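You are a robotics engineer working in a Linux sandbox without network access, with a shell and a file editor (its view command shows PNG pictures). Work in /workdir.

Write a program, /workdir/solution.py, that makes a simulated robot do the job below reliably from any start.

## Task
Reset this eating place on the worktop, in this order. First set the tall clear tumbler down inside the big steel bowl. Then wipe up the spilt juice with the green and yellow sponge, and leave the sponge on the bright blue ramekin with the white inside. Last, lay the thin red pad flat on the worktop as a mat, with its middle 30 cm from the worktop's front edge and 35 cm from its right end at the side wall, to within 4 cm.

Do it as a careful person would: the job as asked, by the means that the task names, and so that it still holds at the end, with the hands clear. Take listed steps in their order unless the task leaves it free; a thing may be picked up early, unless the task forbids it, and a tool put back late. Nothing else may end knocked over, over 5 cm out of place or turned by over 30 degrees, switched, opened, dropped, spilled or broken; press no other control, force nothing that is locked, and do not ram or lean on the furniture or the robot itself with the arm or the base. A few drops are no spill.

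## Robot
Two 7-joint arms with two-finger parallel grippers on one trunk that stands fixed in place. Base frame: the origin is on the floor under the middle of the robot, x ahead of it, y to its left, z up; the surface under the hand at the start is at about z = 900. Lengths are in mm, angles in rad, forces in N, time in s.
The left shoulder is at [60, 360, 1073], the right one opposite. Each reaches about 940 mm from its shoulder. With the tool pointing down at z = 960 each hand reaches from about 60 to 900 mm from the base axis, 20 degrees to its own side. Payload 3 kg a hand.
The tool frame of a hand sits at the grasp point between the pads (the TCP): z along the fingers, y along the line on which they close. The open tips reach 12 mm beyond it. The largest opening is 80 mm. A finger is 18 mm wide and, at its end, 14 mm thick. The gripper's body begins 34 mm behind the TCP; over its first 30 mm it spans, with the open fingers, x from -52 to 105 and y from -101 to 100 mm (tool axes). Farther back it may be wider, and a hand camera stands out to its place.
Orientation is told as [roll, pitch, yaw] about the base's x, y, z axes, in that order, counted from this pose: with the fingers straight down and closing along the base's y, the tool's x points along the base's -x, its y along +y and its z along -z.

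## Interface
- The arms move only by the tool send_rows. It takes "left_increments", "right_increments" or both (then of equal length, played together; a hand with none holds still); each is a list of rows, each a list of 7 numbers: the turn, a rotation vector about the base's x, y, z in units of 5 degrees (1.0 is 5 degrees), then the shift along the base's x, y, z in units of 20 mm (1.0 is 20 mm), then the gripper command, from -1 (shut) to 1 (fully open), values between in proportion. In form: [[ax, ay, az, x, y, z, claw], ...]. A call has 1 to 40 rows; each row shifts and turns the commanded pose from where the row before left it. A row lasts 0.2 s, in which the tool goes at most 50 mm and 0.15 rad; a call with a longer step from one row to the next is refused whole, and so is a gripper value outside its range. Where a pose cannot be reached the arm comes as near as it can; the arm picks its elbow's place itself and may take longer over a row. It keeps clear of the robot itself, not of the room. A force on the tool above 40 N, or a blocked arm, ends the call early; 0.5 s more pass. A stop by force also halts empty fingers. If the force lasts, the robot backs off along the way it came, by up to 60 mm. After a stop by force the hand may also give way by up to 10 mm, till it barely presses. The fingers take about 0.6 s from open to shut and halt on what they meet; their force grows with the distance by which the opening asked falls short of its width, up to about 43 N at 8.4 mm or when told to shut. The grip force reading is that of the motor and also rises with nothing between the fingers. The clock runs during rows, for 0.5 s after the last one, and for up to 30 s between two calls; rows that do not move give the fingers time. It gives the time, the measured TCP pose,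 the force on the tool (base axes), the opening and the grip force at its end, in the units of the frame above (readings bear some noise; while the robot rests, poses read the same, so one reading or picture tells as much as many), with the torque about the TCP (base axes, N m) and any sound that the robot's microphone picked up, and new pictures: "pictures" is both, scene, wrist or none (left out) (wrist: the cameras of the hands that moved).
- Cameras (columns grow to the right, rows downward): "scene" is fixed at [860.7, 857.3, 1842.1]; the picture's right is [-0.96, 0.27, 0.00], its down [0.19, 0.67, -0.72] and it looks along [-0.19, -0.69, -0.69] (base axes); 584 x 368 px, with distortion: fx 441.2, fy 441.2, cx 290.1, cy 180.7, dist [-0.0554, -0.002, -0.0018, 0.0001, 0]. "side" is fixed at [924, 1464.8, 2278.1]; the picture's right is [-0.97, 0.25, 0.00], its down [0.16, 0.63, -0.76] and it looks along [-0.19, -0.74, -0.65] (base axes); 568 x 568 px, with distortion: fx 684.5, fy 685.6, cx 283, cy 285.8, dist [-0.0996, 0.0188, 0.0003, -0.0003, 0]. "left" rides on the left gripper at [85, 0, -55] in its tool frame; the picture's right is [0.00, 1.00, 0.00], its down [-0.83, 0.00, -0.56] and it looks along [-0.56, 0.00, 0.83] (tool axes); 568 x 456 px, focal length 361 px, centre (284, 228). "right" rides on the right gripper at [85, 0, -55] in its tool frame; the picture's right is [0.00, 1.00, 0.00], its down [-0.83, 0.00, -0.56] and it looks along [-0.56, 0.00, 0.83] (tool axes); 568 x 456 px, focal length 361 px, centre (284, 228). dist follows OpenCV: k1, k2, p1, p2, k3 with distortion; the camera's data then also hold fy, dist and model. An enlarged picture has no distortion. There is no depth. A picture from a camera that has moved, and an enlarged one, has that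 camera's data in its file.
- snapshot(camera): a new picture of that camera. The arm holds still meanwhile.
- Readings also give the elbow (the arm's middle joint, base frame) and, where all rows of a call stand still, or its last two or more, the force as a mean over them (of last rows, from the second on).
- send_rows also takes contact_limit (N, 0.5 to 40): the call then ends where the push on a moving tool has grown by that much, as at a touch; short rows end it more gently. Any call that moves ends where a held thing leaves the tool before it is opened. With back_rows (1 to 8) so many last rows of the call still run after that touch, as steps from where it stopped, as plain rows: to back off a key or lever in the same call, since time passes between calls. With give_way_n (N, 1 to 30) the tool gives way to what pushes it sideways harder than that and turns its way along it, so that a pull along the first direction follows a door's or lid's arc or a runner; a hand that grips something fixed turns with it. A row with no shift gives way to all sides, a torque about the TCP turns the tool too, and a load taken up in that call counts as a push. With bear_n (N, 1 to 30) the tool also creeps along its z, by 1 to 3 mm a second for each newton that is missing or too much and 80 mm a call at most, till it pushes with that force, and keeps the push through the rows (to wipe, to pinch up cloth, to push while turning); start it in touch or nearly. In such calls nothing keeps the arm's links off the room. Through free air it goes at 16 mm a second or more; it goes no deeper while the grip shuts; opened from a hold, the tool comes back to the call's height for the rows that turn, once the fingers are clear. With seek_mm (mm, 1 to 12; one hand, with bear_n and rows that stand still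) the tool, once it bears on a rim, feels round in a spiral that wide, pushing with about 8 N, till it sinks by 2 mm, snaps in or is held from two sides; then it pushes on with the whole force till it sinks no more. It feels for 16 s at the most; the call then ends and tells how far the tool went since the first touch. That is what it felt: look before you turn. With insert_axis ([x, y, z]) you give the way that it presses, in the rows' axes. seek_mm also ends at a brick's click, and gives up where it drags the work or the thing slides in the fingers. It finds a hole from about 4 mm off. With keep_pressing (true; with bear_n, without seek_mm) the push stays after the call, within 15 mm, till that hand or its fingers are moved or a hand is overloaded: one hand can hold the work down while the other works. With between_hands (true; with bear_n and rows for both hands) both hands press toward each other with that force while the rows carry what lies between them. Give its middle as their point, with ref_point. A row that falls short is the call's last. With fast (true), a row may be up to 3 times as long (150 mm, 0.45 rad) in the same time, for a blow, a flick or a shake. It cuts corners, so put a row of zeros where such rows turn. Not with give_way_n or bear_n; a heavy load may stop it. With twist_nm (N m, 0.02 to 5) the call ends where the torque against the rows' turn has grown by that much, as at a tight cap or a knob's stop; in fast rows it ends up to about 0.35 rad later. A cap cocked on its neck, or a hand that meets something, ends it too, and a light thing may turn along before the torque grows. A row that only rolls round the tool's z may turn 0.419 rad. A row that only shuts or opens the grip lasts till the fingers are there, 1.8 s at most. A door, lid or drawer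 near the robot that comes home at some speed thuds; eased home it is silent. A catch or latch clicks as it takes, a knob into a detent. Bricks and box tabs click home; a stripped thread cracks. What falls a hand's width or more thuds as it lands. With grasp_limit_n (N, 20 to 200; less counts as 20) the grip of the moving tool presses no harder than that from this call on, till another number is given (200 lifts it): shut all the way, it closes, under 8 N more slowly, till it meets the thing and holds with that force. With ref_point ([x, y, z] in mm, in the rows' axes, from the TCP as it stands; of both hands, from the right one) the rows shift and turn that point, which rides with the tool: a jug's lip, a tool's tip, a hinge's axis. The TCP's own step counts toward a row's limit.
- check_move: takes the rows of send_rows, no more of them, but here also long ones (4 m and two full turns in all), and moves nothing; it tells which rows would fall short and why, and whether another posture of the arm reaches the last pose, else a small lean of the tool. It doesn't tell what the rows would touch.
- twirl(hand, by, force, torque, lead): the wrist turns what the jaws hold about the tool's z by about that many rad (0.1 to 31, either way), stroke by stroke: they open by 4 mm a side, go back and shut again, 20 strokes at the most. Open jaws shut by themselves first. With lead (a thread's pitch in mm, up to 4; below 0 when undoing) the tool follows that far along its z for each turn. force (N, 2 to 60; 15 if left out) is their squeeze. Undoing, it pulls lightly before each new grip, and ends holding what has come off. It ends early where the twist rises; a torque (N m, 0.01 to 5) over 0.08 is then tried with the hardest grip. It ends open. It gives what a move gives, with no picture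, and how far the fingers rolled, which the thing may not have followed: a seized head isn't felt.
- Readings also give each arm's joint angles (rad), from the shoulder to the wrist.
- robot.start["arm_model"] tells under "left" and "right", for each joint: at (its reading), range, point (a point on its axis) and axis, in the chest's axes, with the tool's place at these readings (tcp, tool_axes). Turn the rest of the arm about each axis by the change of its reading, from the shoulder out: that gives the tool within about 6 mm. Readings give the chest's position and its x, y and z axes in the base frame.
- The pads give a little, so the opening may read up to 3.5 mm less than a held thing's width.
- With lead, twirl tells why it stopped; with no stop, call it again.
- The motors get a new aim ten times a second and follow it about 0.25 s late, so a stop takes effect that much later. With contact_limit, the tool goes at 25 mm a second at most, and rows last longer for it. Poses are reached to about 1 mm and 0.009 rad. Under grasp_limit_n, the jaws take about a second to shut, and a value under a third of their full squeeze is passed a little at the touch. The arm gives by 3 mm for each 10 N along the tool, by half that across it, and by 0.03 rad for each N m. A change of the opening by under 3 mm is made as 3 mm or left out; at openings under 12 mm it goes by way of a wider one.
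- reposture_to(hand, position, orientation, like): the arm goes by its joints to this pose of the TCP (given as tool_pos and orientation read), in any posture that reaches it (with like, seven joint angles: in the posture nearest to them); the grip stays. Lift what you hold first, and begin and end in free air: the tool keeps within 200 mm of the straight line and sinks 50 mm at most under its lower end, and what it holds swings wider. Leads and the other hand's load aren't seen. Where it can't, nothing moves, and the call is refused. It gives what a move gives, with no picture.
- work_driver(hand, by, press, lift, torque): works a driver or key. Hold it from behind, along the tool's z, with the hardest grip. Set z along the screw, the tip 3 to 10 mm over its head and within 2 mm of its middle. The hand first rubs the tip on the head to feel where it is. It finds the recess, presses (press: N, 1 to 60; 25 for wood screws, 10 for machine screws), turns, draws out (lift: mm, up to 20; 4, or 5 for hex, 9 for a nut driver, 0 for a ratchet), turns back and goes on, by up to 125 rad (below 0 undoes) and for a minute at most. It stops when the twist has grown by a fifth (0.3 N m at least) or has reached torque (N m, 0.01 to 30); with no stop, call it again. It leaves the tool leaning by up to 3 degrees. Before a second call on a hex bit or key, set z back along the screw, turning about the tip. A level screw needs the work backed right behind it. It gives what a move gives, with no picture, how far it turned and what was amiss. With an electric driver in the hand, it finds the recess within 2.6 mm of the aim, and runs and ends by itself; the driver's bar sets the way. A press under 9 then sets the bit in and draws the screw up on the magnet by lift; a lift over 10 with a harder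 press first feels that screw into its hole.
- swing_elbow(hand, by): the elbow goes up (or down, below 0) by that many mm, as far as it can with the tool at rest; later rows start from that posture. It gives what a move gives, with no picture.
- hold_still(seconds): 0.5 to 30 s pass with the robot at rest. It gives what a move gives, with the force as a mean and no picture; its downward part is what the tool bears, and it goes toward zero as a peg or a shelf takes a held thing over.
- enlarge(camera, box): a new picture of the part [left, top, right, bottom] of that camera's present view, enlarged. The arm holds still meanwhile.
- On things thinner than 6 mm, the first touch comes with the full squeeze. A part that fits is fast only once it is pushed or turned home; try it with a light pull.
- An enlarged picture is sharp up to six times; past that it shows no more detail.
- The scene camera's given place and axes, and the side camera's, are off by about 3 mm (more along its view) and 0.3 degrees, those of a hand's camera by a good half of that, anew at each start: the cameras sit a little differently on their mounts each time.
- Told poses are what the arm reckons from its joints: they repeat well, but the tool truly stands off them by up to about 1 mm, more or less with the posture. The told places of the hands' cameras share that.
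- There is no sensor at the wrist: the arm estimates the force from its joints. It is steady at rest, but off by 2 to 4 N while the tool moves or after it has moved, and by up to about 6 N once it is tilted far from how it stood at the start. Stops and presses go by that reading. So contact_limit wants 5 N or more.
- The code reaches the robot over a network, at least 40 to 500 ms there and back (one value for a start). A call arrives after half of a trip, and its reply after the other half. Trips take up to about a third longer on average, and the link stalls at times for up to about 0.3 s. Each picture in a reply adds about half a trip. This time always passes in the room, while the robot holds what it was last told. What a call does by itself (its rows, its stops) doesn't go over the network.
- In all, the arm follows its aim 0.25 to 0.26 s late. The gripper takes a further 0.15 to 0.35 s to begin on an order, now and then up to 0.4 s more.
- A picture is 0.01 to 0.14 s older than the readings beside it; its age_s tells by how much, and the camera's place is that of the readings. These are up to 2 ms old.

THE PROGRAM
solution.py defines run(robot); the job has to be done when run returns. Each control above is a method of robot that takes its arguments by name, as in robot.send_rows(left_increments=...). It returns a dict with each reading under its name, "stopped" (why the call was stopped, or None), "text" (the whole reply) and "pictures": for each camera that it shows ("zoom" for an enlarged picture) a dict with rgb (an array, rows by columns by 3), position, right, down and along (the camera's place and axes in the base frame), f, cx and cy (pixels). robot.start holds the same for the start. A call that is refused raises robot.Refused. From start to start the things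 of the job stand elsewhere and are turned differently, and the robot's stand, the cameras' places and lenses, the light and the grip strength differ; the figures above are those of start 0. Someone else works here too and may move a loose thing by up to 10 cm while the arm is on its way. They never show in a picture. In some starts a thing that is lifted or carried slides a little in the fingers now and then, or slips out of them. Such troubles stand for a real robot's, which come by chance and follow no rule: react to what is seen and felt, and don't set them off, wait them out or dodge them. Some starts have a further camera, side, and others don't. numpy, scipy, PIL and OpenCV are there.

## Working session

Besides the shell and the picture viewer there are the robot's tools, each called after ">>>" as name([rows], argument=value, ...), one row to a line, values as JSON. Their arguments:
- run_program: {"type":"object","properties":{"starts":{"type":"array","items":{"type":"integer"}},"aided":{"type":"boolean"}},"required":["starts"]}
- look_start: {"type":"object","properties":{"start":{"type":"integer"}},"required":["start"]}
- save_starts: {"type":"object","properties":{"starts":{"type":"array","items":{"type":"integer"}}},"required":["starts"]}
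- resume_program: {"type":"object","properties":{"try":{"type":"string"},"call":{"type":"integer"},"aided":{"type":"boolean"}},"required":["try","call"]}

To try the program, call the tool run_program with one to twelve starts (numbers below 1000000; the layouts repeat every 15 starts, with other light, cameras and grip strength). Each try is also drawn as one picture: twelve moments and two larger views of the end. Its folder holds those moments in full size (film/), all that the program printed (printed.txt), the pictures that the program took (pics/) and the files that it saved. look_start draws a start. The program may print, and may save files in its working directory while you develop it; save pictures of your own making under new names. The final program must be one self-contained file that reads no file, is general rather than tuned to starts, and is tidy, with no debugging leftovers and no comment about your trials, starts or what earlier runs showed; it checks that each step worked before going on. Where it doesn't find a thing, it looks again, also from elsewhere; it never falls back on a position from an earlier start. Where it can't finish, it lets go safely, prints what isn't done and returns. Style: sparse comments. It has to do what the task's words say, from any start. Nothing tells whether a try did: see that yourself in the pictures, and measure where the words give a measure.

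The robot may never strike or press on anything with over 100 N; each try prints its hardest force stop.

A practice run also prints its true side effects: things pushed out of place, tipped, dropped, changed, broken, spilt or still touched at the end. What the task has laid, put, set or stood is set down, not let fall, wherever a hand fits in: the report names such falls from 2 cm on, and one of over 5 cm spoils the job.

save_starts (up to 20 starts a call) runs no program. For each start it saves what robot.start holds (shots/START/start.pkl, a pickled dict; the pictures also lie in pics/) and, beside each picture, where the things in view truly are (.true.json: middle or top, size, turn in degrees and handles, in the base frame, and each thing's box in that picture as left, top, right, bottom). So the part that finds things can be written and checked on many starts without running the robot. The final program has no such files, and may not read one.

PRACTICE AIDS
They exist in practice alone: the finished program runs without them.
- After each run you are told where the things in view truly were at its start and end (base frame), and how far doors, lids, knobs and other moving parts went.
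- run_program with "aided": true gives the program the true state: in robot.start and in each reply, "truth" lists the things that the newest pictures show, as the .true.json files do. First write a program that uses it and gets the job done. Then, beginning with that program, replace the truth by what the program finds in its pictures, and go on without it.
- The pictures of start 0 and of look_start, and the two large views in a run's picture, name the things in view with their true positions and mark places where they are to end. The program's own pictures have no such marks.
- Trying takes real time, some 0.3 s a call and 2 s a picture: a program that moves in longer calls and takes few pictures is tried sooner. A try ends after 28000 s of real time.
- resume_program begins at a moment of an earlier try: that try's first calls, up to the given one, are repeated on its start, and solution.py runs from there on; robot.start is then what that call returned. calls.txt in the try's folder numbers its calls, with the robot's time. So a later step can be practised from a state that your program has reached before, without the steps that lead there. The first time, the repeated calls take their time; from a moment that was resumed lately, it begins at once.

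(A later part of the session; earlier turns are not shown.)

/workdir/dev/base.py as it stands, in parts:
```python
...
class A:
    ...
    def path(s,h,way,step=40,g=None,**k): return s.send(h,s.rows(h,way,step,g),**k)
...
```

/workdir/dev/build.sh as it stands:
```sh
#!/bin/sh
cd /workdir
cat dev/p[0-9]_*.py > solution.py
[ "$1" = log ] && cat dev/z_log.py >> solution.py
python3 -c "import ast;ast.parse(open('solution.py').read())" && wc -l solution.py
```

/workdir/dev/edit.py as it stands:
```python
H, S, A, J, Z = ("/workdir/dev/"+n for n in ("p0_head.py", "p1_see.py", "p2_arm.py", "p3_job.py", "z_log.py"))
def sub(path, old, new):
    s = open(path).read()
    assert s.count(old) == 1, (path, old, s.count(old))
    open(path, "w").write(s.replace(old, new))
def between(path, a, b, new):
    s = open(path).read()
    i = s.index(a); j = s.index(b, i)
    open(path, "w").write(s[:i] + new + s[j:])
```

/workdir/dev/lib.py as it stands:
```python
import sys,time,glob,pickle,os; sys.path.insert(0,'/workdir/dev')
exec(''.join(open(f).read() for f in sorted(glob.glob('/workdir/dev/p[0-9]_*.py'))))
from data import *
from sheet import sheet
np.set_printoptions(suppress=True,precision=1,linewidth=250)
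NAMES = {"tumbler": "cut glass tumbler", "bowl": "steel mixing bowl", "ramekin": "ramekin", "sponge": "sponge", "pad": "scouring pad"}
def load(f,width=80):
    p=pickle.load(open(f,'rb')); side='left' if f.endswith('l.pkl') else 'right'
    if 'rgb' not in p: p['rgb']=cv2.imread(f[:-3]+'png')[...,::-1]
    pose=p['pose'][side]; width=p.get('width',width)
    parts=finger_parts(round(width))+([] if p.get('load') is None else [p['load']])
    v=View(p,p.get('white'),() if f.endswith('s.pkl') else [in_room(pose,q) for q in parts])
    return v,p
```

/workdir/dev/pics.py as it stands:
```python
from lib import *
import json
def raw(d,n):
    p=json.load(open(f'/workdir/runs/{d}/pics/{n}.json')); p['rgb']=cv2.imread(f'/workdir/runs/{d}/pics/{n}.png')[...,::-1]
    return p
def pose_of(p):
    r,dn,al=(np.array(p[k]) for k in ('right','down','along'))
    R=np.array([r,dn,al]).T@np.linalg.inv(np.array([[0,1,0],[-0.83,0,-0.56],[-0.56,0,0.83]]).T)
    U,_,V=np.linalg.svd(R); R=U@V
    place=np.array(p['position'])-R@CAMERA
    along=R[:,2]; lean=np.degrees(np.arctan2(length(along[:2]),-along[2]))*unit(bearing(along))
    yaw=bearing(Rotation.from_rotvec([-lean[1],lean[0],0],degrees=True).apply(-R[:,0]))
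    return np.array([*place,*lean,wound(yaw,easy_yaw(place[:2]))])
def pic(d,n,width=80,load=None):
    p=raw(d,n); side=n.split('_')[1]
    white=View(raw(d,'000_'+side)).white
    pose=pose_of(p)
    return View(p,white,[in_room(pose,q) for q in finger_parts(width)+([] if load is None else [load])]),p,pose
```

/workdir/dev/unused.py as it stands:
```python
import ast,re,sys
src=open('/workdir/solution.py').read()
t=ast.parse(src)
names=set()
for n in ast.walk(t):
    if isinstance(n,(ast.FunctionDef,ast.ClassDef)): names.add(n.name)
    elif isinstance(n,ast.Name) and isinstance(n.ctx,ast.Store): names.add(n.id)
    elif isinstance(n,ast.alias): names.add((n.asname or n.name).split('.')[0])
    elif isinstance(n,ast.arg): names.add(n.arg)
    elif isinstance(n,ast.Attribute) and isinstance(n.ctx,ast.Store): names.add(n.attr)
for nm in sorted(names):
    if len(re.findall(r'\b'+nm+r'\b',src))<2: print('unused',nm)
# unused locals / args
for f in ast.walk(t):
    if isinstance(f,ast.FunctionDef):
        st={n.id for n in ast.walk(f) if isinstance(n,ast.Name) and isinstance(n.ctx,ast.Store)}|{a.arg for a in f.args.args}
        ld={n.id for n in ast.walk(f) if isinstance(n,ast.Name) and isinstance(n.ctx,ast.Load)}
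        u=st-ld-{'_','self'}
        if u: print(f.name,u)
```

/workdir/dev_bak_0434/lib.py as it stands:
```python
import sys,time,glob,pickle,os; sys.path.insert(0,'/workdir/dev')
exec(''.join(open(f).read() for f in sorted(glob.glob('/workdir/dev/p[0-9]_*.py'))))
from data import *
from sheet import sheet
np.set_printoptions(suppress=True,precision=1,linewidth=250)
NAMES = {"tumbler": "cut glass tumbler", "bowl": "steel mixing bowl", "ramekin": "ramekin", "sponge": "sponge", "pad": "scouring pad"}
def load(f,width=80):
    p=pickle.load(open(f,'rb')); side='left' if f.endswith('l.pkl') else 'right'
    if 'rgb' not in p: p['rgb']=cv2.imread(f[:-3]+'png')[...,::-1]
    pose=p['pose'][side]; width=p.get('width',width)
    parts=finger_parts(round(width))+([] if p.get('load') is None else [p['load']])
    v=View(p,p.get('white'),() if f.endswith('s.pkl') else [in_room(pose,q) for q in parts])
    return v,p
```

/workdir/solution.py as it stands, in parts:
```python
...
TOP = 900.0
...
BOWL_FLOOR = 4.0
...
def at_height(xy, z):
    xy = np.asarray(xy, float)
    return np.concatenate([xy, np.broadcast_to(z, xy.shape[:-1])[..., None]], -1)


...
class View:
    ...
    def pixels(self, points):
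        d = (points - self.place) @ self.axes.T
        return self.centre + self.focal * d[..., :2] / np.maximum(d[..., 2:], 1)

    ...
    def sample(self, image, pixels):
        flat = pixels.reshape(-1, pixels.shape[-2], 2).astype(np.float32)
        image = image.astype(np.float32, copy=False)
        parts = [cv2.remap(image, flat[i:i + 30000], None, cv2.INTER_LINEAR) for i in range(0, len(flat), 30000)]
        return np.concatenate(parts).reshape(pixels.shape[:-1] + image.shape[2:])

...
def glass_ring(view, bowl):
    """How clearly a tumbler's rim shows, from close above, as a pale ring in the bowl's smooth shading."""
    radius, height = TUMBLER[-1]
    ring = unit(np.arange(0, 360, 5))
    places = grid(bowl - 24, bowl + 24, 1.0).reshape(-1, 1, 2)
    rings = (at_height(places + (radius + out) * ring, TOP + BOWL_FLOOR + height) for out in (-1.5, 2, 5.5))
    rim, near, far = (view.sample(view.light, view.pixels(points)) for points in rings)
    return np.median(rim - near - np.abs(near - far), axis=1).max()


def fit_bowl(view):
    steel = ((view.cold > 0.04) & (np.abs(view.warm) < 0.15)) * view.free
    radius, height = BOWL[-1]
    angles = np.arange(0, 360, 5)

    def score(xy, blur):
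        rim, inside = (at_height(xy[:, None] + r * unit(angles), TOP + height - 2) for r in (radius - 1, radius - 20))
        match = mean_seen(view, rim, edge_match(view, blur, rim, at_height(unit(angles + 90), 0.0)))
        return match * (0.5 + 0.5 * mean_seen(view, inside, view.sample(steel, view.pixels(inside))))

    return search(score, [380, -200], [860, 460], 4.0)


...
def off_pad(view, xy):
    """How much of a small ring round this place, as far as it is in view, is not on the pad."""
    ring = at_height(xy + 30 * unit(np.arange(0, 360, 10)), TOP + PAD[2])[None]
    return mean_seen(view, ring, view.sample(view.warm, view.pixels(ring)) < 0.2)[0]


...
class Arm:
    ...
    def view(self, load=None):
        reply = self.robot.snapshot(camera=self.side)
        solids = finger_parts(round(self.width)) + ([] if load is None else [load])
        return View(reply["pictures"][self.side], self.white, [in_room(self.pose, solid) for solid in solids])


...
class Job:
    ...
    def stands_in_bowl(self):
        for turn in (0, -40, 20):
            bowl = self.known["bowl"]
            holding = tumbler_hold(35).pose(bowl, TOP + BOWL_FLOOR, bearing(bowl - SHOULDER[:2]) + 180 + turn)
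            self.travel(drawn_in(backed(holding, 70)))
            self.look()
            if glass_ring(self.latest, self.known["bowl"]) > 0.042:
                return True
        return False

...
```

```bash
cd /workdir && cat > dev/t_ring3.py <<'E'
import pickle,numpy as np
np.set_printoptions(suppress=True,precision=3,linewidth=200)
res=pickle.load(open('/tmp/rings.pkl','rb'))
I=lambda o:int(round((o+6)*2))
F={
'old':lambda L:np.median(L[I(-1.5)]-L[I(2)]-abs(L[I(2)]-L[I(5.5)]),axis=1),
'a':lambda L:np.median(L[I(-1)]-2*L[I(1)]+L[I(3)],axis=1),
'b':lambda L:np.median(L[I(-1)]-L[I(1)]-abs(L[I(1)]-L[I(3)]),axis=1),
'c':lambda L:np.median(L[I(-1)]-L[I(1)]-(L[I(1)]-L[I(3)]+L[I(-3)]-L[I(-1)])/2,axis=1),
'c25':lambda L:np.percentile(L[I(-1)]-L[I(1)]-(L[I(1)]-L[I(3)]+L[I(-3)]-L[I(-1)])/2,30,axis=1),
'd':lambda L:np.median(L[I(-1)]-L[I(1)]-np.maximum(L[I(1)]-L[I(3)],L[I(-3)]-L[I(-1)]),axis=1),
'e':lambda L:np.median(L[I(-1.5)]-L[I(1)]-np.maximum(L[I(1)]-L[I(3.5)],L[I(-4)]-L[I(-1.5)]),axis=1),
'f':lambda L:np.median(L[I(-1.5)]-L[I(1)]-(L[I(1)]-L[I(3.5)]+L[I(-4)]-L[I(-1.5)])/2,axis=1),
}
for k,f in F.items():
    s=[(f(L.astype(np.float32)).max(),n,l) for n,l,L in res]
    pos=sorted((round(float(a),3),n) for a,n,l in s if l); neg=sorted((round(float(a),3),n) for a,n,l in s if not l)
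    print(k,'pos',pos[:7],'med',pos[len(pos)//2][0],'neg',neg[-3:])
for n,l,L in res:
    if n=='060':
        L=L.astype(np.float32); k=F['d'](L).argmax(); print((100*np.median(L[:,k]-L[15,k],axis=1)).round(1))
E
python dev/t_ring3.py
```

```text
old pos [(0.012, '060'), (0.012, '060'), (0.02, '060'), (0.02, '060'), (0.037, '6035'), (0.078, '6016'), (0.082, '6025')] med 0.102 neg [(0.031, '062'), (0.031, '062'), (0.031, '063')]
a pos [(0.023, '6020'), (0.023, 't235'), (0.027, 't218'), (0.029, 't217'), (0.031, '6025'), (0.035, '6042'), (0.045, '5245')] med 0.09 neg [(0.02, '062'), (0.021, '063'), (0.023, '062')]
b pos [(0.008, '060'), (0.008, '060'), (0.008, '060'), (0.008, '6035'), (0.01, '060'), (0.014, '6025'), (0.014, 't235')] med 0.082 neg [(0.018, '062'), (0.02, '062'), (0.02, '063')]
c pos [(0.033, '6035'), (0.041, '060'), (0.048, '6025'), (0.057, '060'), (0.058, 't218'), (0.061, '060'), (0.062, '060')] med 0.093 neg [(0.009, '062'), (0.009, '062'), (0.009, '062')]
c25 pos [(-0.003, '6020'), (-0.001, 't235'), (0.0, '6025'), (0.001, '060'), (0.006, '6035'), (0.008, '6042'), (0.014, '060')] med 0.07 neg [(0.0, '061'), (0.0, '062'), (0.0, '063')]
d pos [(-0.004, '060'), (-0.002, '060'), (-0.002, '060'), (0.0, '060'), (0.0, '6035'), (0.01, '6020'), (0.014, '6025')] med 0.066 neg [(0.0, '063'), (0.002, '062'), (0.004, '063')]
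e pos [(-0.004, '060'), (-0.002, '060'), (0.0, '060'), (0.0, '060'), (0.0, '6035'), (0.004, '6020'), (0.02, '6025')] med 0.076 neg [(0.0, '063'), (0.0, '063'), (0.002, '063')]
f pos [(0.03, '6035'), (0.04, '060'), (0.042, '6020'), (0.045, '6025'), (0.047, '060'), (0.052, '6042'), (0.057, '060')] med 0.098 neg [(0.011, '063'), (0.011, '063'), (0.013, '062')]
[ 4.3  3.7  3.7  2.7  2.7  2.5  2.1  2.   2.   1.6  1.2  1.2  0.8  0.8  0.4  0.   0.   0.   0.  -0.4 -0.4 -0.4 -0.4 -0.4 -0.4]
[ 6.4  5.9  5.5  5.3  4.3  4.1  3.5  2.7  2.3  2.1  2.   1.8  1.2  0.6  0.4  0.  -0.4 -0.8 -1.2 -1.6 -2.  -2.3 -2.5 -2.9 -3.9]
[ 3.1  2.9  2.7  2.7  2.7  2.3  2.3  2.3  2.   1.8  1.6  1.2  0.8  0.8  0.4  0.  -0.4 -0.4 -0.4 -0.4 -0.4 -0.8 -1.  -0.8 -1.2]
[10.9  8.4  7.6  7.   6.6  6.2  5.3  4.9  2.5  3.5  1.6  1.2  1.2  0.8  0.4  0.  -0.2 -0.4 -0.8 -0.8 -1.  -1.  -1.2 -1.2 -1.6]
```

```bash
cd /workdir && python - <<'E'
import sys; sys.path.insert(0,'dev')
from edit import *
between(S, '    rings = (at_height(places + (radius + out) * ring', '\n\ndef fit_bowl', '''    rings = (at_height(places + (radius + out) * ring, TOP + BOWL_FLOOR + height) for out in (-3, -1, 1, 3))
    inside, across, outside = -np.diff([view.sample(view.light, view.pixels(points)) for points in rings], axis=0)
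    return np.median(across - (inside + outside) / 2, axis=1).max()
''')
sub(J, '> 0.042', '> 0.02')
sub(J, 'for turn in (0, -40, 20):', 'for turn in (0, -40):')
s=open('dev/t_ring2.py').read()
s=s[:s.index('outs=')]+'''
s=[(round(float(glass_ring(v,b)),3),n,l) for n,l,v,b in data]
print(sorted(x for x in s if x[2])[:8], sum(x[2] for x in s)); print(sorted(x for x in s if not x[2]))
'''
open('dev/t_ring4.py','w').write(s)
E
sh dev/build.sh; python dev/t_ring4.py; diff dev/solution_v053.py solution.py; python dev/unused.py; awk 'length>120' solution.py
```

```text
1276 solution.py
[(0.034, '6035', 1), (0.04, '060', 1), (0.046, '6025', 1), (0.052, 't235', 1), (0.054, '6016', 1), (0.055, '6042', 1), (0.057, 't218', 1), (0.058, '060', 1)] 87
[(0.003, '058', 0), (0.004, '058', 0), (0.004, '058', 0), (0.004, '061', 0), (0.004, '061', 0), (0.005, '061', 0), (0.005, '061', 0), (0.006, '062', 0), (0.006, '063', 0), (0.007, '062', 0), (0.007, '062', 0), (0.007, '063', 0), (0.007, '063', 0), (0.008, '062', 0), (0.008, '063', 0)]
308,310c308,310
<     rings = (at_height(places + (radius + out) * ring, TOP + BOWL_FLOOR + height) for out in (-1.5, 2, 5.5))
<     rim, near, far = (view.sample(view.light, view.pixels(points)) for points in rings)
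<     return np.median(rim - near - np.abs(near - far), axis=1).max()
---
>     rings = (at_height(places + (radius + out) * ring, TOP + BOWL_FLOOR + height) for out in (-3, -1, 1, 3))
>     inside, across, outside = -np.diff([view.sample(view.light, view.pixels(points)) for points in rings], axis=0)
>     return np.median(across - (inside + outside) / 2, axis=1).max()
386,390c386,389
< def bare_part(view, pad):
<     """How much of the pad's place, as far as it is in view, is not red."""
<     points = pad.solid()
<     top = points[points[:, 2] == points[:, 2].max()]
<     return mean_seen(view, top[None], view.sample(view.warm, view.pixels(top)) < 0.2, 0.1)[0]
---
> def off_pad(view, xy):
>     """How much of a small ring round this place, as far as it is in view, is not on the pad."""
>     ring = at_height(xy + 30 * unit(np.arange(0, 360, 10)), TOP + PAD[2])[None]
>     return mean_seen(view, ring, view.sample(view.warm, view.pixels(ring)) < 0.2)[0]
778a778
>         self.doubt = None
990c990
<         pad_moved = name == "pad" and bare_part(self.arm.view(), self.known[name]) > 0.35
---
>         pad_moved = name == "pad" and off_pad(self.arm.view(), start[:2]) > 0.15
1079,1083c1079,1086
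<         bowl = self.known["bowl"]
<         holding = tumbler_hold(35).pose(bowl, TOP + BOWL_FLOOR, bearing(bowl - SHOULDER[:2]) + 180)
<         self.travel(drawn_in(backed(holding, 70)))
<         self.look()
<         return glass_ring(self.latest, self.known["bowl"]) > 0.042
---
>         for turn in (0, -40):
>             bowl = self.known["bowl"]
>             holding = tumbler_hold(35).pose(bowl, TOP + BOWL_FLOOR, bearing(bowl - SHOULDER[:2]) + 180 + turn)
>             self.travel(drawn_in(backed(holding, 70)))
>             self.look()
>             if glass_ring(self.latest, self.known["bowl"]) > 0.02:
>                 return True
>         return False
1096c1099
<                 print("The tumbler was let go over the bowl, but is not seen to stand in it.")
---
>                 self.doubt = "The tumbler was let go over the bowl, but is not seen to stand in it."
1270c1273,1276
<     print("Not done: " + "; ".join(undone) if undone else "All done.")
---
>     if undone:
>         print("Not done: " + "; ".join(undone))
>     if job.doubt or not undone:
>         print(job.doubt or "All done.")
unused run
```

```bash
cd /workdir && python - <<'E'
import sys,glob,os,json; sys.path.insert(0,'/workdir/dev')
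from pics import *
out=[]
for d in sorted(glob.glob('/workdir/runs/05[345]_start*')):
    d=os.path.basename(d)
    for f in sorted(glob.glob(f'/workdir/runs/{d}/pics/*_right.json')):
        n=os.path.basename(f)[:-5]
        if pose_of(json.load(open(f)))[2]<930:
            v,p,pose=pic(d,n,20); out.append((round(float(off_pad(v,pose[:2])),2),d[-4:]))
print(len(out),sorted(out)[-6:])
E
cp solution.py dev/solution_v064.py; mkdir -p dev/bak064; cp dev/p[0-9]_*.py dev/bak064/
```

```text
74 [(0.05, '6020'), (0.05, '6031'), (0.09, '6018'), (0.09, '6018'), (0.23, '6043'), (0.78, '6015')]
```

>>> run_program(starts=[6048,6049,6050,6051,6052,6053,6054,6055,6056,6057,6058,6059])

```text
start 6048: the program ran to its end; ended at 186 s after 124 calls; force stops 0; side effects: none; picture: runs/064_start6048/film.png
truly, at the start (base frame, mm): cut glass tumbler middle [764.0, -226.0, 959.0], turned -38.0 degrees; steel mixing bowl middle [504.0, 157.0, 953.0], turned -179.0 degrees; sponge middle [461.0, -49.0, 916.0]; ramekin middle [733.0, -39.0, 923.0], turned -170.0 degrees; scouring pad middle [606.0, -412.0, 905.0], turned -128.0 degrees; right end of the worktop top [965.0, -320.0, 900.0], turned -90.0 degrees; oil bottle cap middle [820.0, 285.0, 1113.0], turned -80.0 degrees; yellow egg separator middle [720.0, 138.0, 944.0], turned -115.0 degrees; clean floral bowl middle [730.0, 160.0, 928.0], turned -90.0 degrees; salt pot middle [700.0, 285.0, 920.0], turned -90.0 degrees; oil bottle middle [820.0, 285.0, 1009.0], turned -80.0 degrees; lemon juice jug middle [715.0, 395.0, 940.0], turned 110.0 degrees; kitchen scale tare button middle [884.0, 135.0, 919.0], slid to -0.0 (shut 0.0, open 2.0)
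truly, at the end (base frame, mm): cut glass tumbler middle [502.0, 156.0, 962.0], turned 0.0 degrees; steel mixing bowl middle [504.0, 157.0, 953.0], turned -179.0 degrees; sponge middle [733.0, -38.0, 962.0]; ramekin middle [733.0, -39.0, 923.0], turned -170.0 degrees; scouring pad middle [703.0, -197.0, 905.0], turned -128.0 degrees; right end of the worktop top [965.0, -320.0, 900.0], turned -90.0 degrees
truly, parts that move: kitchen scale tare button slides from 0 (shut) to 2 (open) mm: -0 at the start, -0 to -0 on the way, -0 at the end; dial turns from 0 (shut) to 355 (open) degrees: 0 at the start, 0 to 0 on the way, 0 at the end
All done.

start 6049: the program ran to its end; ended at 181 s after 124 calls; force stops 0; side effects: none; picture: runs/064_start6049/film.png
truly, at the start (base frame, mm): cut glass tumbler middle [881.0, -288.0, 959.0], turned 40.0 degrees; steel mixing bowl middle [580.0, 170.0, 953.0], turned -90.0 degrees; sponge middle [548.0, -54.0, 916.0]; ramekin middle [750.0, 20.0, 923.0], turned -90.0 degrees; scouring pad middle [548.0, -359.0, 905.0], turned 143.0 degrees; right end of the worktop top [1015.0, -320.0, 900.0], turned -90.0 degrees; oil bottle cap middle [870.0, 285.0, 1113.0], turned -80.0 degrees; yellow egg separator middle [770.0, 138.0, 944.0], turned -115.0 degrees; clean floral bowl middle [780.0, 160.0, 928.0], turned -90.0 degrees; salt pot middle [750.0, 285.0, 920.0], turned -90.0 degrees
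truly, at the end (base frame, mm): cut glass tumbler middle [578.0, 168.0, 962.0], turned 81.0 degrees; steel mixing bowl middle [580.0, 170.0, 953.0], turned -90.0 degrees; sponge middle [750.0, 9.0, 962.0]; ramekin middle [750.0, 20.0, 923.0], turned -90.0 degrees; scouring pad middle [750.0, -199.0, 905.0], turned 143.0 degrees; right end of the worktop top [1015.0, -320.0, 900.0], turned -90.0 degrees
truly, parts that move: dial turns from 0 (shut) to 355 (open) degrees: 0 at the start, 0 to 0 on the way, 0 at the end; kitchen scale tare button slides from 0 (shut) to 2 (open) mm: -0 at the start, -0 to -0 on the way, -0 at the end
wipe up the juice: stopped in row 4 (right hand): the held thing left the tool; the commanded pose is now the measured one
All done.

start 6050: the program ran to its end; ended at 203 s after 127 calls; force stops 0; side effects: none; picture: runs/064_start6050/film.png
truly, at the start (base frame, mm): cut glass tumbler middle [733.0, -303.0, 959.0], turned -119.0 degrees; steel mixing bowl middle [530.0, 120.0, 953.0], turned -90.0 degrees; sponge middle [588.0, -81.0, 916.0]; ramekin middle [717.0, -77.0, 923.0], turned 18.0 degrees; scouring pad middle [507.0, -387.0, 905.0], turned -12.0 degrees; right end of the worktop top [965.0, -370.0, 900.0], turned -90.0 degrees; oil bottle cap middle [820.0, 235.0, 1113.0], turned -80.0 degrees; yellow egg separator middle [720.0, 88.0, 944.0], turned -115.0 degrees; oil bottle middle [820.0, 235.0, 1009.0], turned -80.0 degrees; salt pot middle [700.0, 235.0, 920.0], turned -90.0 degrees; clean floral bowl middle [730.0, 110.0, 928.0], turned -90.0 degrees; lemon juice jug middle [715.0, 345.0, 940.0], turned 110.0 degrees
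truly, at the end (base frame, mm): cut glass tumbler middle [531.0, 117.0, 962.0], turned -79.0 degrees; steel mixing bowl middle [530.0, 120.0, 953.0], turned -90.0 degrees; sponge middle [718.0, -76.0, 962.0]; ramekin middle [717.0, -77.0, 923.0], turned 18.0 degrees; scouring pad middle [698.0, -251.0, 905.0], turned -12.0 degrees; right end of the worktop top [965.0, -370.0, 900.0], turned -90.0 degrees
truly, parts that move: dial turns from 0 (shut) to 355 (open) degrees: 0 at the start, 0 to 0 on the way, 0 at the end; kitchen scale tare button slides from 0 (shut) to 2 (open) mm: -0 at the start, -0 to -0 on the way, -0 at the end
All done.

start 6051: the program ran to its end; ended at 271 s after 159 calls; force stops 0; side effects: none; picture: runs/064_start6051/film.png
truly, at the start (base frame, mm): cut glass tumbler middle [705.0, -389.0, 959.0], turned -168.0 degrees; steel mixing bowl middle [530.0, 120.0, 953.0], turned -90.0 degrees; sponge middle [603.0, -92.0, 916.0]; ramekin middle [766.0, -111.0, 923.0], turned -170.0 degrees; scouring pad middle [536.0, -400.0, 905.0], turned -2.0 degrees; right end of the worktop top [965.0, -370.0, 900.0], turned -90.0 degrees; yellow egg separator middle [720.0, 88.0, 944.0], turned -115.0 degrees; oil bottle cap middle [820.0, 235.0, 1113.0], turned -80.0 degrees; clean floral bowl middle [730.0, 110.0, 928.0], turned -90.0 degrees
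truly, at the end (base frame, mm): cut glass tumbler middle [526.0, 122.0, 962.0], turned -114.0 degrees; steel mixing bowl middle [530.0, 120.0, 953.0], turned -90.0 degrees; sponge middle [769.0, -114.0, 962.0]; ramekin middle [766.0, -111.0, 923.0], turned -170.0 degrees; scouring pad middle [697.0, -250.0, 905.0], turned -1.0 degrees; right end of the worktop top [965.0, -370.0, 900.0], turned -90.0 degrees
truly, parts that move: dial turns from 0 (shut) to 355 (open) degrees: 0 at the start, 0 to 0 on the way, 0 at the end; kitchen scale tare button slides from 0 (shut) to 2 (open) mm: -0 at the start, -0 to -0 on the way, -0 at the end
set the tumbler in the bowl: the hand came up empty
All done.

start 6052: the program ran to its end; ended at 217 s after 146 calls; force stops 0; side effects: none; picture: runs/064_start6052/film.png
truly, at the start (base frame, mm): cut glass tumbler middle [826.0, -238.0, 959.0], turned 76.0 degrees; steel mixing bowl middle [580.0, 170.0, 953.0], turned -90.0 degrees; sponge middle [541.0, -8.0, 916.0]; ramekin middle [849.0, -34.0, 923.0], turned -88.0 degrees; scouring pad middle [520.0, -264.0, 905.0], turned 66.0 degrees; right end of the worktop top [1015.0, -320.0, 900.0], turned -90.0 degrees; yellow egg separator middle [770.0, 138.0, 944.0], turned -115.0 degrees; oil bottle cap middle [870.0, 285.0, 1113.0], turned -80.0 degrees; clean floral bowl middle [780.0, 160.0, 928.0], turned -90.0 degrees; salt pot middle [750.0, 285.0, 920.0], turned -90.0 degrees
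truly, at the end (base frame, mm): cut glass tumbler middle [579.0, 166.0, 962.0], turned 113.0 degrees; steel mixing bowl middle [580.0, 170.0, 953.0], turned -90.0 degrees; sponge middle [850.0, -33.0, 962.0]; ramekin middle [849.0, -34.0, 923.0], turned -88.0 degrees; scouring pad middle [742.0, -198.0, 905.0], turned 66.0 degrees; right end of the worktop top [1015.0, -320.0, 900.0], turned -90.0 degrees
truly, parts that move: dial turns from 0 (shut) to 355 (open) degrees: 0 at the start, 0 to 0 on the way, 0 at the end; kitchen scale tare button slides from 0 (shut) to 2 (open) mm: -0 at the start, -0 to -0 on the way, -0 at the end
All done.

start 6053: the program ran to its end; ended at 238 s after 136 calls; force stops 0; side effects: none; picture: runs/064_start6053/film.png
truly, at the start (base frame, mm): cut glass tumbler middle [811.0, -203.0, 959.0], turned -128.0 degrees; steel mixing bowl middle [530.0, 170.0, 953.0], turned -90.0 degrees; sponge middle [535.0, 6.0, 916.0]; ramekin middle [700.0, 20.0, 923.0], turned -90.0 degrees; scouring pad middle [484.0, -248.0, 905.0], turned 3.0 degrees; right end of the worktop top [965.0, -320.0, 900.0], turned -90.0 degrees; oil bottle cap middle [820.0, 285.0, 1113.0], turned -80.0 degrees; yellow egg separator middle [720.0, 138.0, 944.0], turned -115.0 degrees; salt pot middle [700.0, 285.0, 920.0], turned -90.0 degrees; clean floral bowl middle [730.0, 160.0, 928.0], turned -90.0 degrees; lemon juice jug middle [715.0, 395.0, 940.0], turned 110.0 degrees; oil bottle middle [820.0, 285.0, 1009.0], turned -80.0 degrees
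truly, at the end (base frame, mm): cut glass tumbler middle [527.0, 169.0, 962.0], turned -91.0 degrees; steel mixing bowl middle [530.0, 170.0, 953.0], turned -90.0 degrees; sponge middle [701.0, 13.0, 962.0]; ramekin middle [700.0, 20.0, 923.0], turned -90.0 degrees; scouring pad middle [699.0, -196.0, 905.0], turned 4.0 degrees; right end of the worktop top [965.0, -320.0, 900.0], turned -90.0 degrees
truly, parts that move: dial turns from 0 (shut) to 355 (open) degrees: 0 at the start, 0 to 0 on the way, 0 at the end; kitchen scale tare button slides from 0 (shut) to 2 (open) mm: -0 at the start, -0 to -0 on the way, -0 at the end
All done.

start 6054: the program ran to its end; ended at 222 s after 136 calls; force stops 0; side effects: none; picture: runs/064_start6054/film.png
truly, at the start (base frame, mm): cut glass tumbler middle [803.0, -354.0, 959.0], turned 80.0 degrees; steel mixing bowl middle [503.0, 247.0, 953.0], turned 164.0 degrees; sponge middle [455.0, -89.0, 916.0]; ramekin middle [700.0, -30.0, 923.0], turned -90.0 degrees; scouring pad middle [467.0, -474.0, 905.0], turned -49.0 degrees; right end of the worktop top [965.0, -370.0, 900.0], turned -90.0 degrees; oil bottle cap middle [820.0, 235.0, 1113.0], turned -80.0 degrees; yellow egg separator middle [720.0, 88.0, 944.0], turned -115.0 degrees
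truly, at the end (base frame, mm): cut glass tumbler middle [501.0, 247.0, 962.0], turned 133.0 degrees; steel mixing bowl middle [503.0, 247.0, 953.0], turned 164.0 degrees; sponge middle [697.0, -34.0, 962.0]; ramekin middle [700.0, -30.0, 923.0], turned -90.0 degrees; scouring pad middle [700.0, -244.0, 905.0], turned -47.0 degrees; right end of the worktop top [965.0, -370.0, 900.0], turned -90.0 degrees
truly, parts that move: dial turns from 0 (shut) to 355 (open) degrees: 0 at the start, 0 to 0 on the way, 0 at the end; kitchen scale tare button slides from 0 (shut) to 2 (open) mm: -0 at the start, -0 to -0 on the way, -0 at the end
All done.

start 6055: the program ran to its end; ended at 190 s after 125 calls; force stops 0; side effects: none; picture: runs/064_start6055/film.png
truly, at the start (base frame, mm): cut glass tumbler middle [778.0, -183.0, 959.0], turned -123.0 degrees; steel mixing bowl middle [562.0, 175.0, 953.0], turned -90.0 degrees; sponge middle [571.0, -15.0, 916.0]; ramekin middle [750.0, 20.0, 923.0], turned -90.0 degrees; scouring pad middle [555.0, -437.0, 905.0], turned -32.0 degrees; right end of the worktop top [1015.0, -320.0, 900.0], turned -90.0 degrees; yellow egg separator middle [770.0, 138.0, 944.0], turned -115.0 degrees; oil bottle cap middle [870.0, 285.0, 1113.0], turned -80.0 degrees; clean floral bowl middle [780.0, 160.0, 928.0], turned -90.0 degrees; salt pot middle [750.0, 285.0, 920.0], turned -90.0 degrees; oil bottle middle [870.0, 285.0, 1009.0], turned -80.0 degrees
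truly, at the end (base frame, mm): cut glass tumbler middle [561.0, 175.0, 962.0], turned -84.0 degrees; steel mixing bowl middle [562.0, 175.0, 953.0], turned -90.0 degrees; sponge middle [749.0, 13.0, 962.0]; ramekin middle [750.0, 20.0, 923.0], turned -90.0 degrees; scouring pad middle [746.0, -198.0, 905.0], turned -31.0 degrees; right end of the worktop top [1015.0, -320.0, 900.0], turned -90.0 degrees
truly, parts that move: dial turns from 0 (shut) to 355 (open) degrees: 0 at the start, 0 to 0 on the way, 0 at the end; kitchen scale tare button slides from 0 (shut) to 2 (open) mm: -0 at the start, -0 to -0 on the way, -0 at the end
All done.

start 6056: the program ran to its end; ended at 198 s after 123 calls; force stops 0; side effects: none; picture: runs/064_start6056/film.png
truly, at the start (base frame, mm): cut glass tumbler middle [889.0, -309.0, 959.0], turned -7.0 degrees; steel mixing bowl middle [615.0, 205.0, 953.0], turned 83.0 degrees; sponge middle [553.0, -23.0, 916.0]; ramekin middle [801.0, -28.0, 923.0], turned -127.0 degrees; scouring pad middle [641.0, -410.0, 905.0], turned -43.0 degrees; right end of the worktop top [1065.0, -320.0, 900.0], turned -90.0 degrees; oil bottle cap middle [920.0, 285.0, 1113.0], turned -80.0 degrees; yellow egg separator middle [820.0, 138.0, 944.0], turned -115.0 degrees; clean floral bowl middle [830.0, 160.0, 928.0], turned -90.0 degrees; salt pot middle [800.0, 285.0, 920.0], turned -90.0 degrees; oil bottle middle [920.0, 285.0, 1009.0], turned -80.0 degrees; lemon juice jug middle [815.0, 395.0, 940.0], turned 110.0 degrees
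truly, at the end (base frame, mm): cut glass tumbler middle [615.0, 201.0, 962.0], turned 35.0 degrees; steel mixing bowl middle [615.0, 205.0, 953.0], turned 83.0 degrees; sponge middle [800.0, -25.0, 962.0]; ramekin middle [801.0, -28.0, 923.0], turned -127.0 degrees; scouring pad middle [804.0, -198.0, 905.0], turned -43.0 degrees; right end of the worktop top [1065.0, -320.0, 900.0], turned -90.0 degrees
truly, parts that move: dial turns from 0 (shut) to 355 (open) degrees: 0 at the start, 0 to 0 on the way, 0 at the end; kitchen scale tare button slides from 0 (shut) to 2 (open) mm: -0 at the start, -0 to -0 on the way, -0 at the end
All done.

start 6057: the program ran to its end; ended at 187 s after 122 calls; force stops 0; side effects: none; picture: runs/064_start6057/film.png
truly, at the start (base frame, mm): cut glass tumbler middle [796.0, -183.0, 959.0], turned 41.0 degrees; steel mixing bowl middle [492.0, 163.0, 953.0], turned 10.0 degrees; sponge middle [497.0, -56.0, 916.0]; ramekin middle [700.0, 20.0, 923.0], turned -90.0 degrees; scouring pad middle [512.0, -352.0, 905.0], turned -26.0 degrees; right end of the worktop top [965.0, -320.0, 900.0], turned -90.0 degrees; oil bottle cap middle [820.0, 285.0, 1113.0], turned -80.0 degrees; yellow egg separator middle [720.0, 138.0, 944.0], turned -115.0 degrees; oil bottle middle [820.0, 285.0, 1009.0], turned -80.0 degrees; clean floral bowl middle [730.0, 160.0, 928.0], turned -90.0 degrees; salt pot middle [700.0, 285.0, 920.0], turned -90.0 degrees; lemon juice jug middle [715.0, 395.0, 940.0], turned 110.0 degrees; kitchen scale tare button middle [884.0, 135.0, 919.0], slid to -0.0 (shut 0.0, open 2.0)
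truly, at the end (base frame, mm): cut glass tumbler middle [493.0, 161.0, 962.0], turned 78.0 degrees; steel mixing bowl middle [492.0, 163.0, 953.0], turned 10.0 degrees; sponge middle [699.0, 16.0, 962.0]; ramekin middle [700.0, 20.0, 923.0], turned -90.0 degrees; scouring pad middle [700.0, -198.0, 905.0], turned -26.0 degrees; right end of the worktop top [965.0, -320.0, 900.0], turned -90.0 degrees
truly, parts that move: kitchen scale tare button slides from 0 (shut) to 2 (open) mm: -0 at the start, -0 to -0 on the way, -0 at the end; dial turns from 0 (shut) to 355 (open) degrees: 0 at the start, 0 to 0 on the way, 0 at the end
All done.

start 6058: the program ran to its end; ended at 229 s after 147 calls; force stops 0; side effects: none; picture: runs/064_start6058/film.png
truly, at the start (base frame, mm): cut glass tumbler middle [871.0, -304.0, 959.0], turned 154.0 degrees; steel mixing bowl middle [593.0, 193.0, 953.0], turned -8.0 degrees; sponge middle [590.0, -37.0, 916.0]; ramekin middle [925.0, -25.0, 923.0], turned 177.0 degrees; scouring pad middle [601.0, -296.0, 905.0], turned -3.0 degrees; right end of the worktop top [1065.0, -320.0, 900.0], turned -90.0 degrees; yellow egg separator middle [820.0, 138.0, 944.0], turned -115.0 degrees; oil bottle cap middle [920.0, 285.0, 1113.0], turned -80.0 degrees; clean floral bowl middle [830.0, 160.0, 928.0], turned -90.0 degrees; salt pot middle [800.0, 285.0, 920.0], turned -90.0 degrees
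truly, at the end (base frame, mm): cut glass tumbler middle [593.0, 192.0, 962.0], turned -164.0 degrees; steel mixing bowl middle [593.0, 193.0, 953.0], turned -8.0 degrees; sponge middle [924.0, -27.0, 962.0]; ramekin middle [925.0, -25.0, 923.0], turned 177.0 degrees; scouring pad middle [798.0, -190.0, 905.0], turned -3.0 degrees; right end of the worktop top [1065.0, -320.0, 900.0], turned -90.0 degrees
truly, parts that move: dial turns from 0 (shut) to 355 (open) degrees: 0 at the start, 0 to 0 on the way, 0 at the end; kitchen scale tare button slides from 0 (shut) to 2 (open) mm: -0 at the start, -0 to -0 on the way, -0 at the end
All done.

start 6059: the program ran to its end; ended at 226 s after 155 calls; force stops 0; side effects: none; picture: runs/064_start6059/film.png
truly, at the start (base frame, mm): cut glass tumbler middle [959.0, -193.0, 959.0], turned -116.0 degrees; steel mixing bowl middle [598.0, 156.0, 953.0], turned 4.0 degrees; sponge middle [587.0, -32.0, 916.0]; ramekin middle [791.0, -42.0, 923.0], turned 90.0 degrees; scouring pad middle [816.0, -328.0, 905.0], turned 12.0 degrees; right end of the worktop top [1065.0, -320.0, 900.0], turned -90.0 degrees
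truly, at the end (base frame, mm): cut glass tumbler middle [598.0, 157.0, 962.0], turned -84.0 degrees; steel mixing bowl middle [598.0, 156.0, 953.0], turned 4.0 degrees; sponge middle [792.0, -42.0, 962.0]; ramekin middle [791.0, -42.0, 923.0], turned 90.0 degrees; scouring pad middle [798.0, -196.0, 905.0], turned 9.0 degrees; right end of the worktop top [1065.0, -320.0, 900.0], turned -90.0 degrees
truly, parts that move: dial turns from 0 (shut) to 355 (open) degrees: 0 at the start, 0 to 0 on the way, 0 at the end; kitchen scale tare button slides from 0 (shut) to 2 (open) mm: -0 at the start, -0 to -0 on the way, -0 at the end
set the tumbler in the bowl: the hand came up empty
All done.
```

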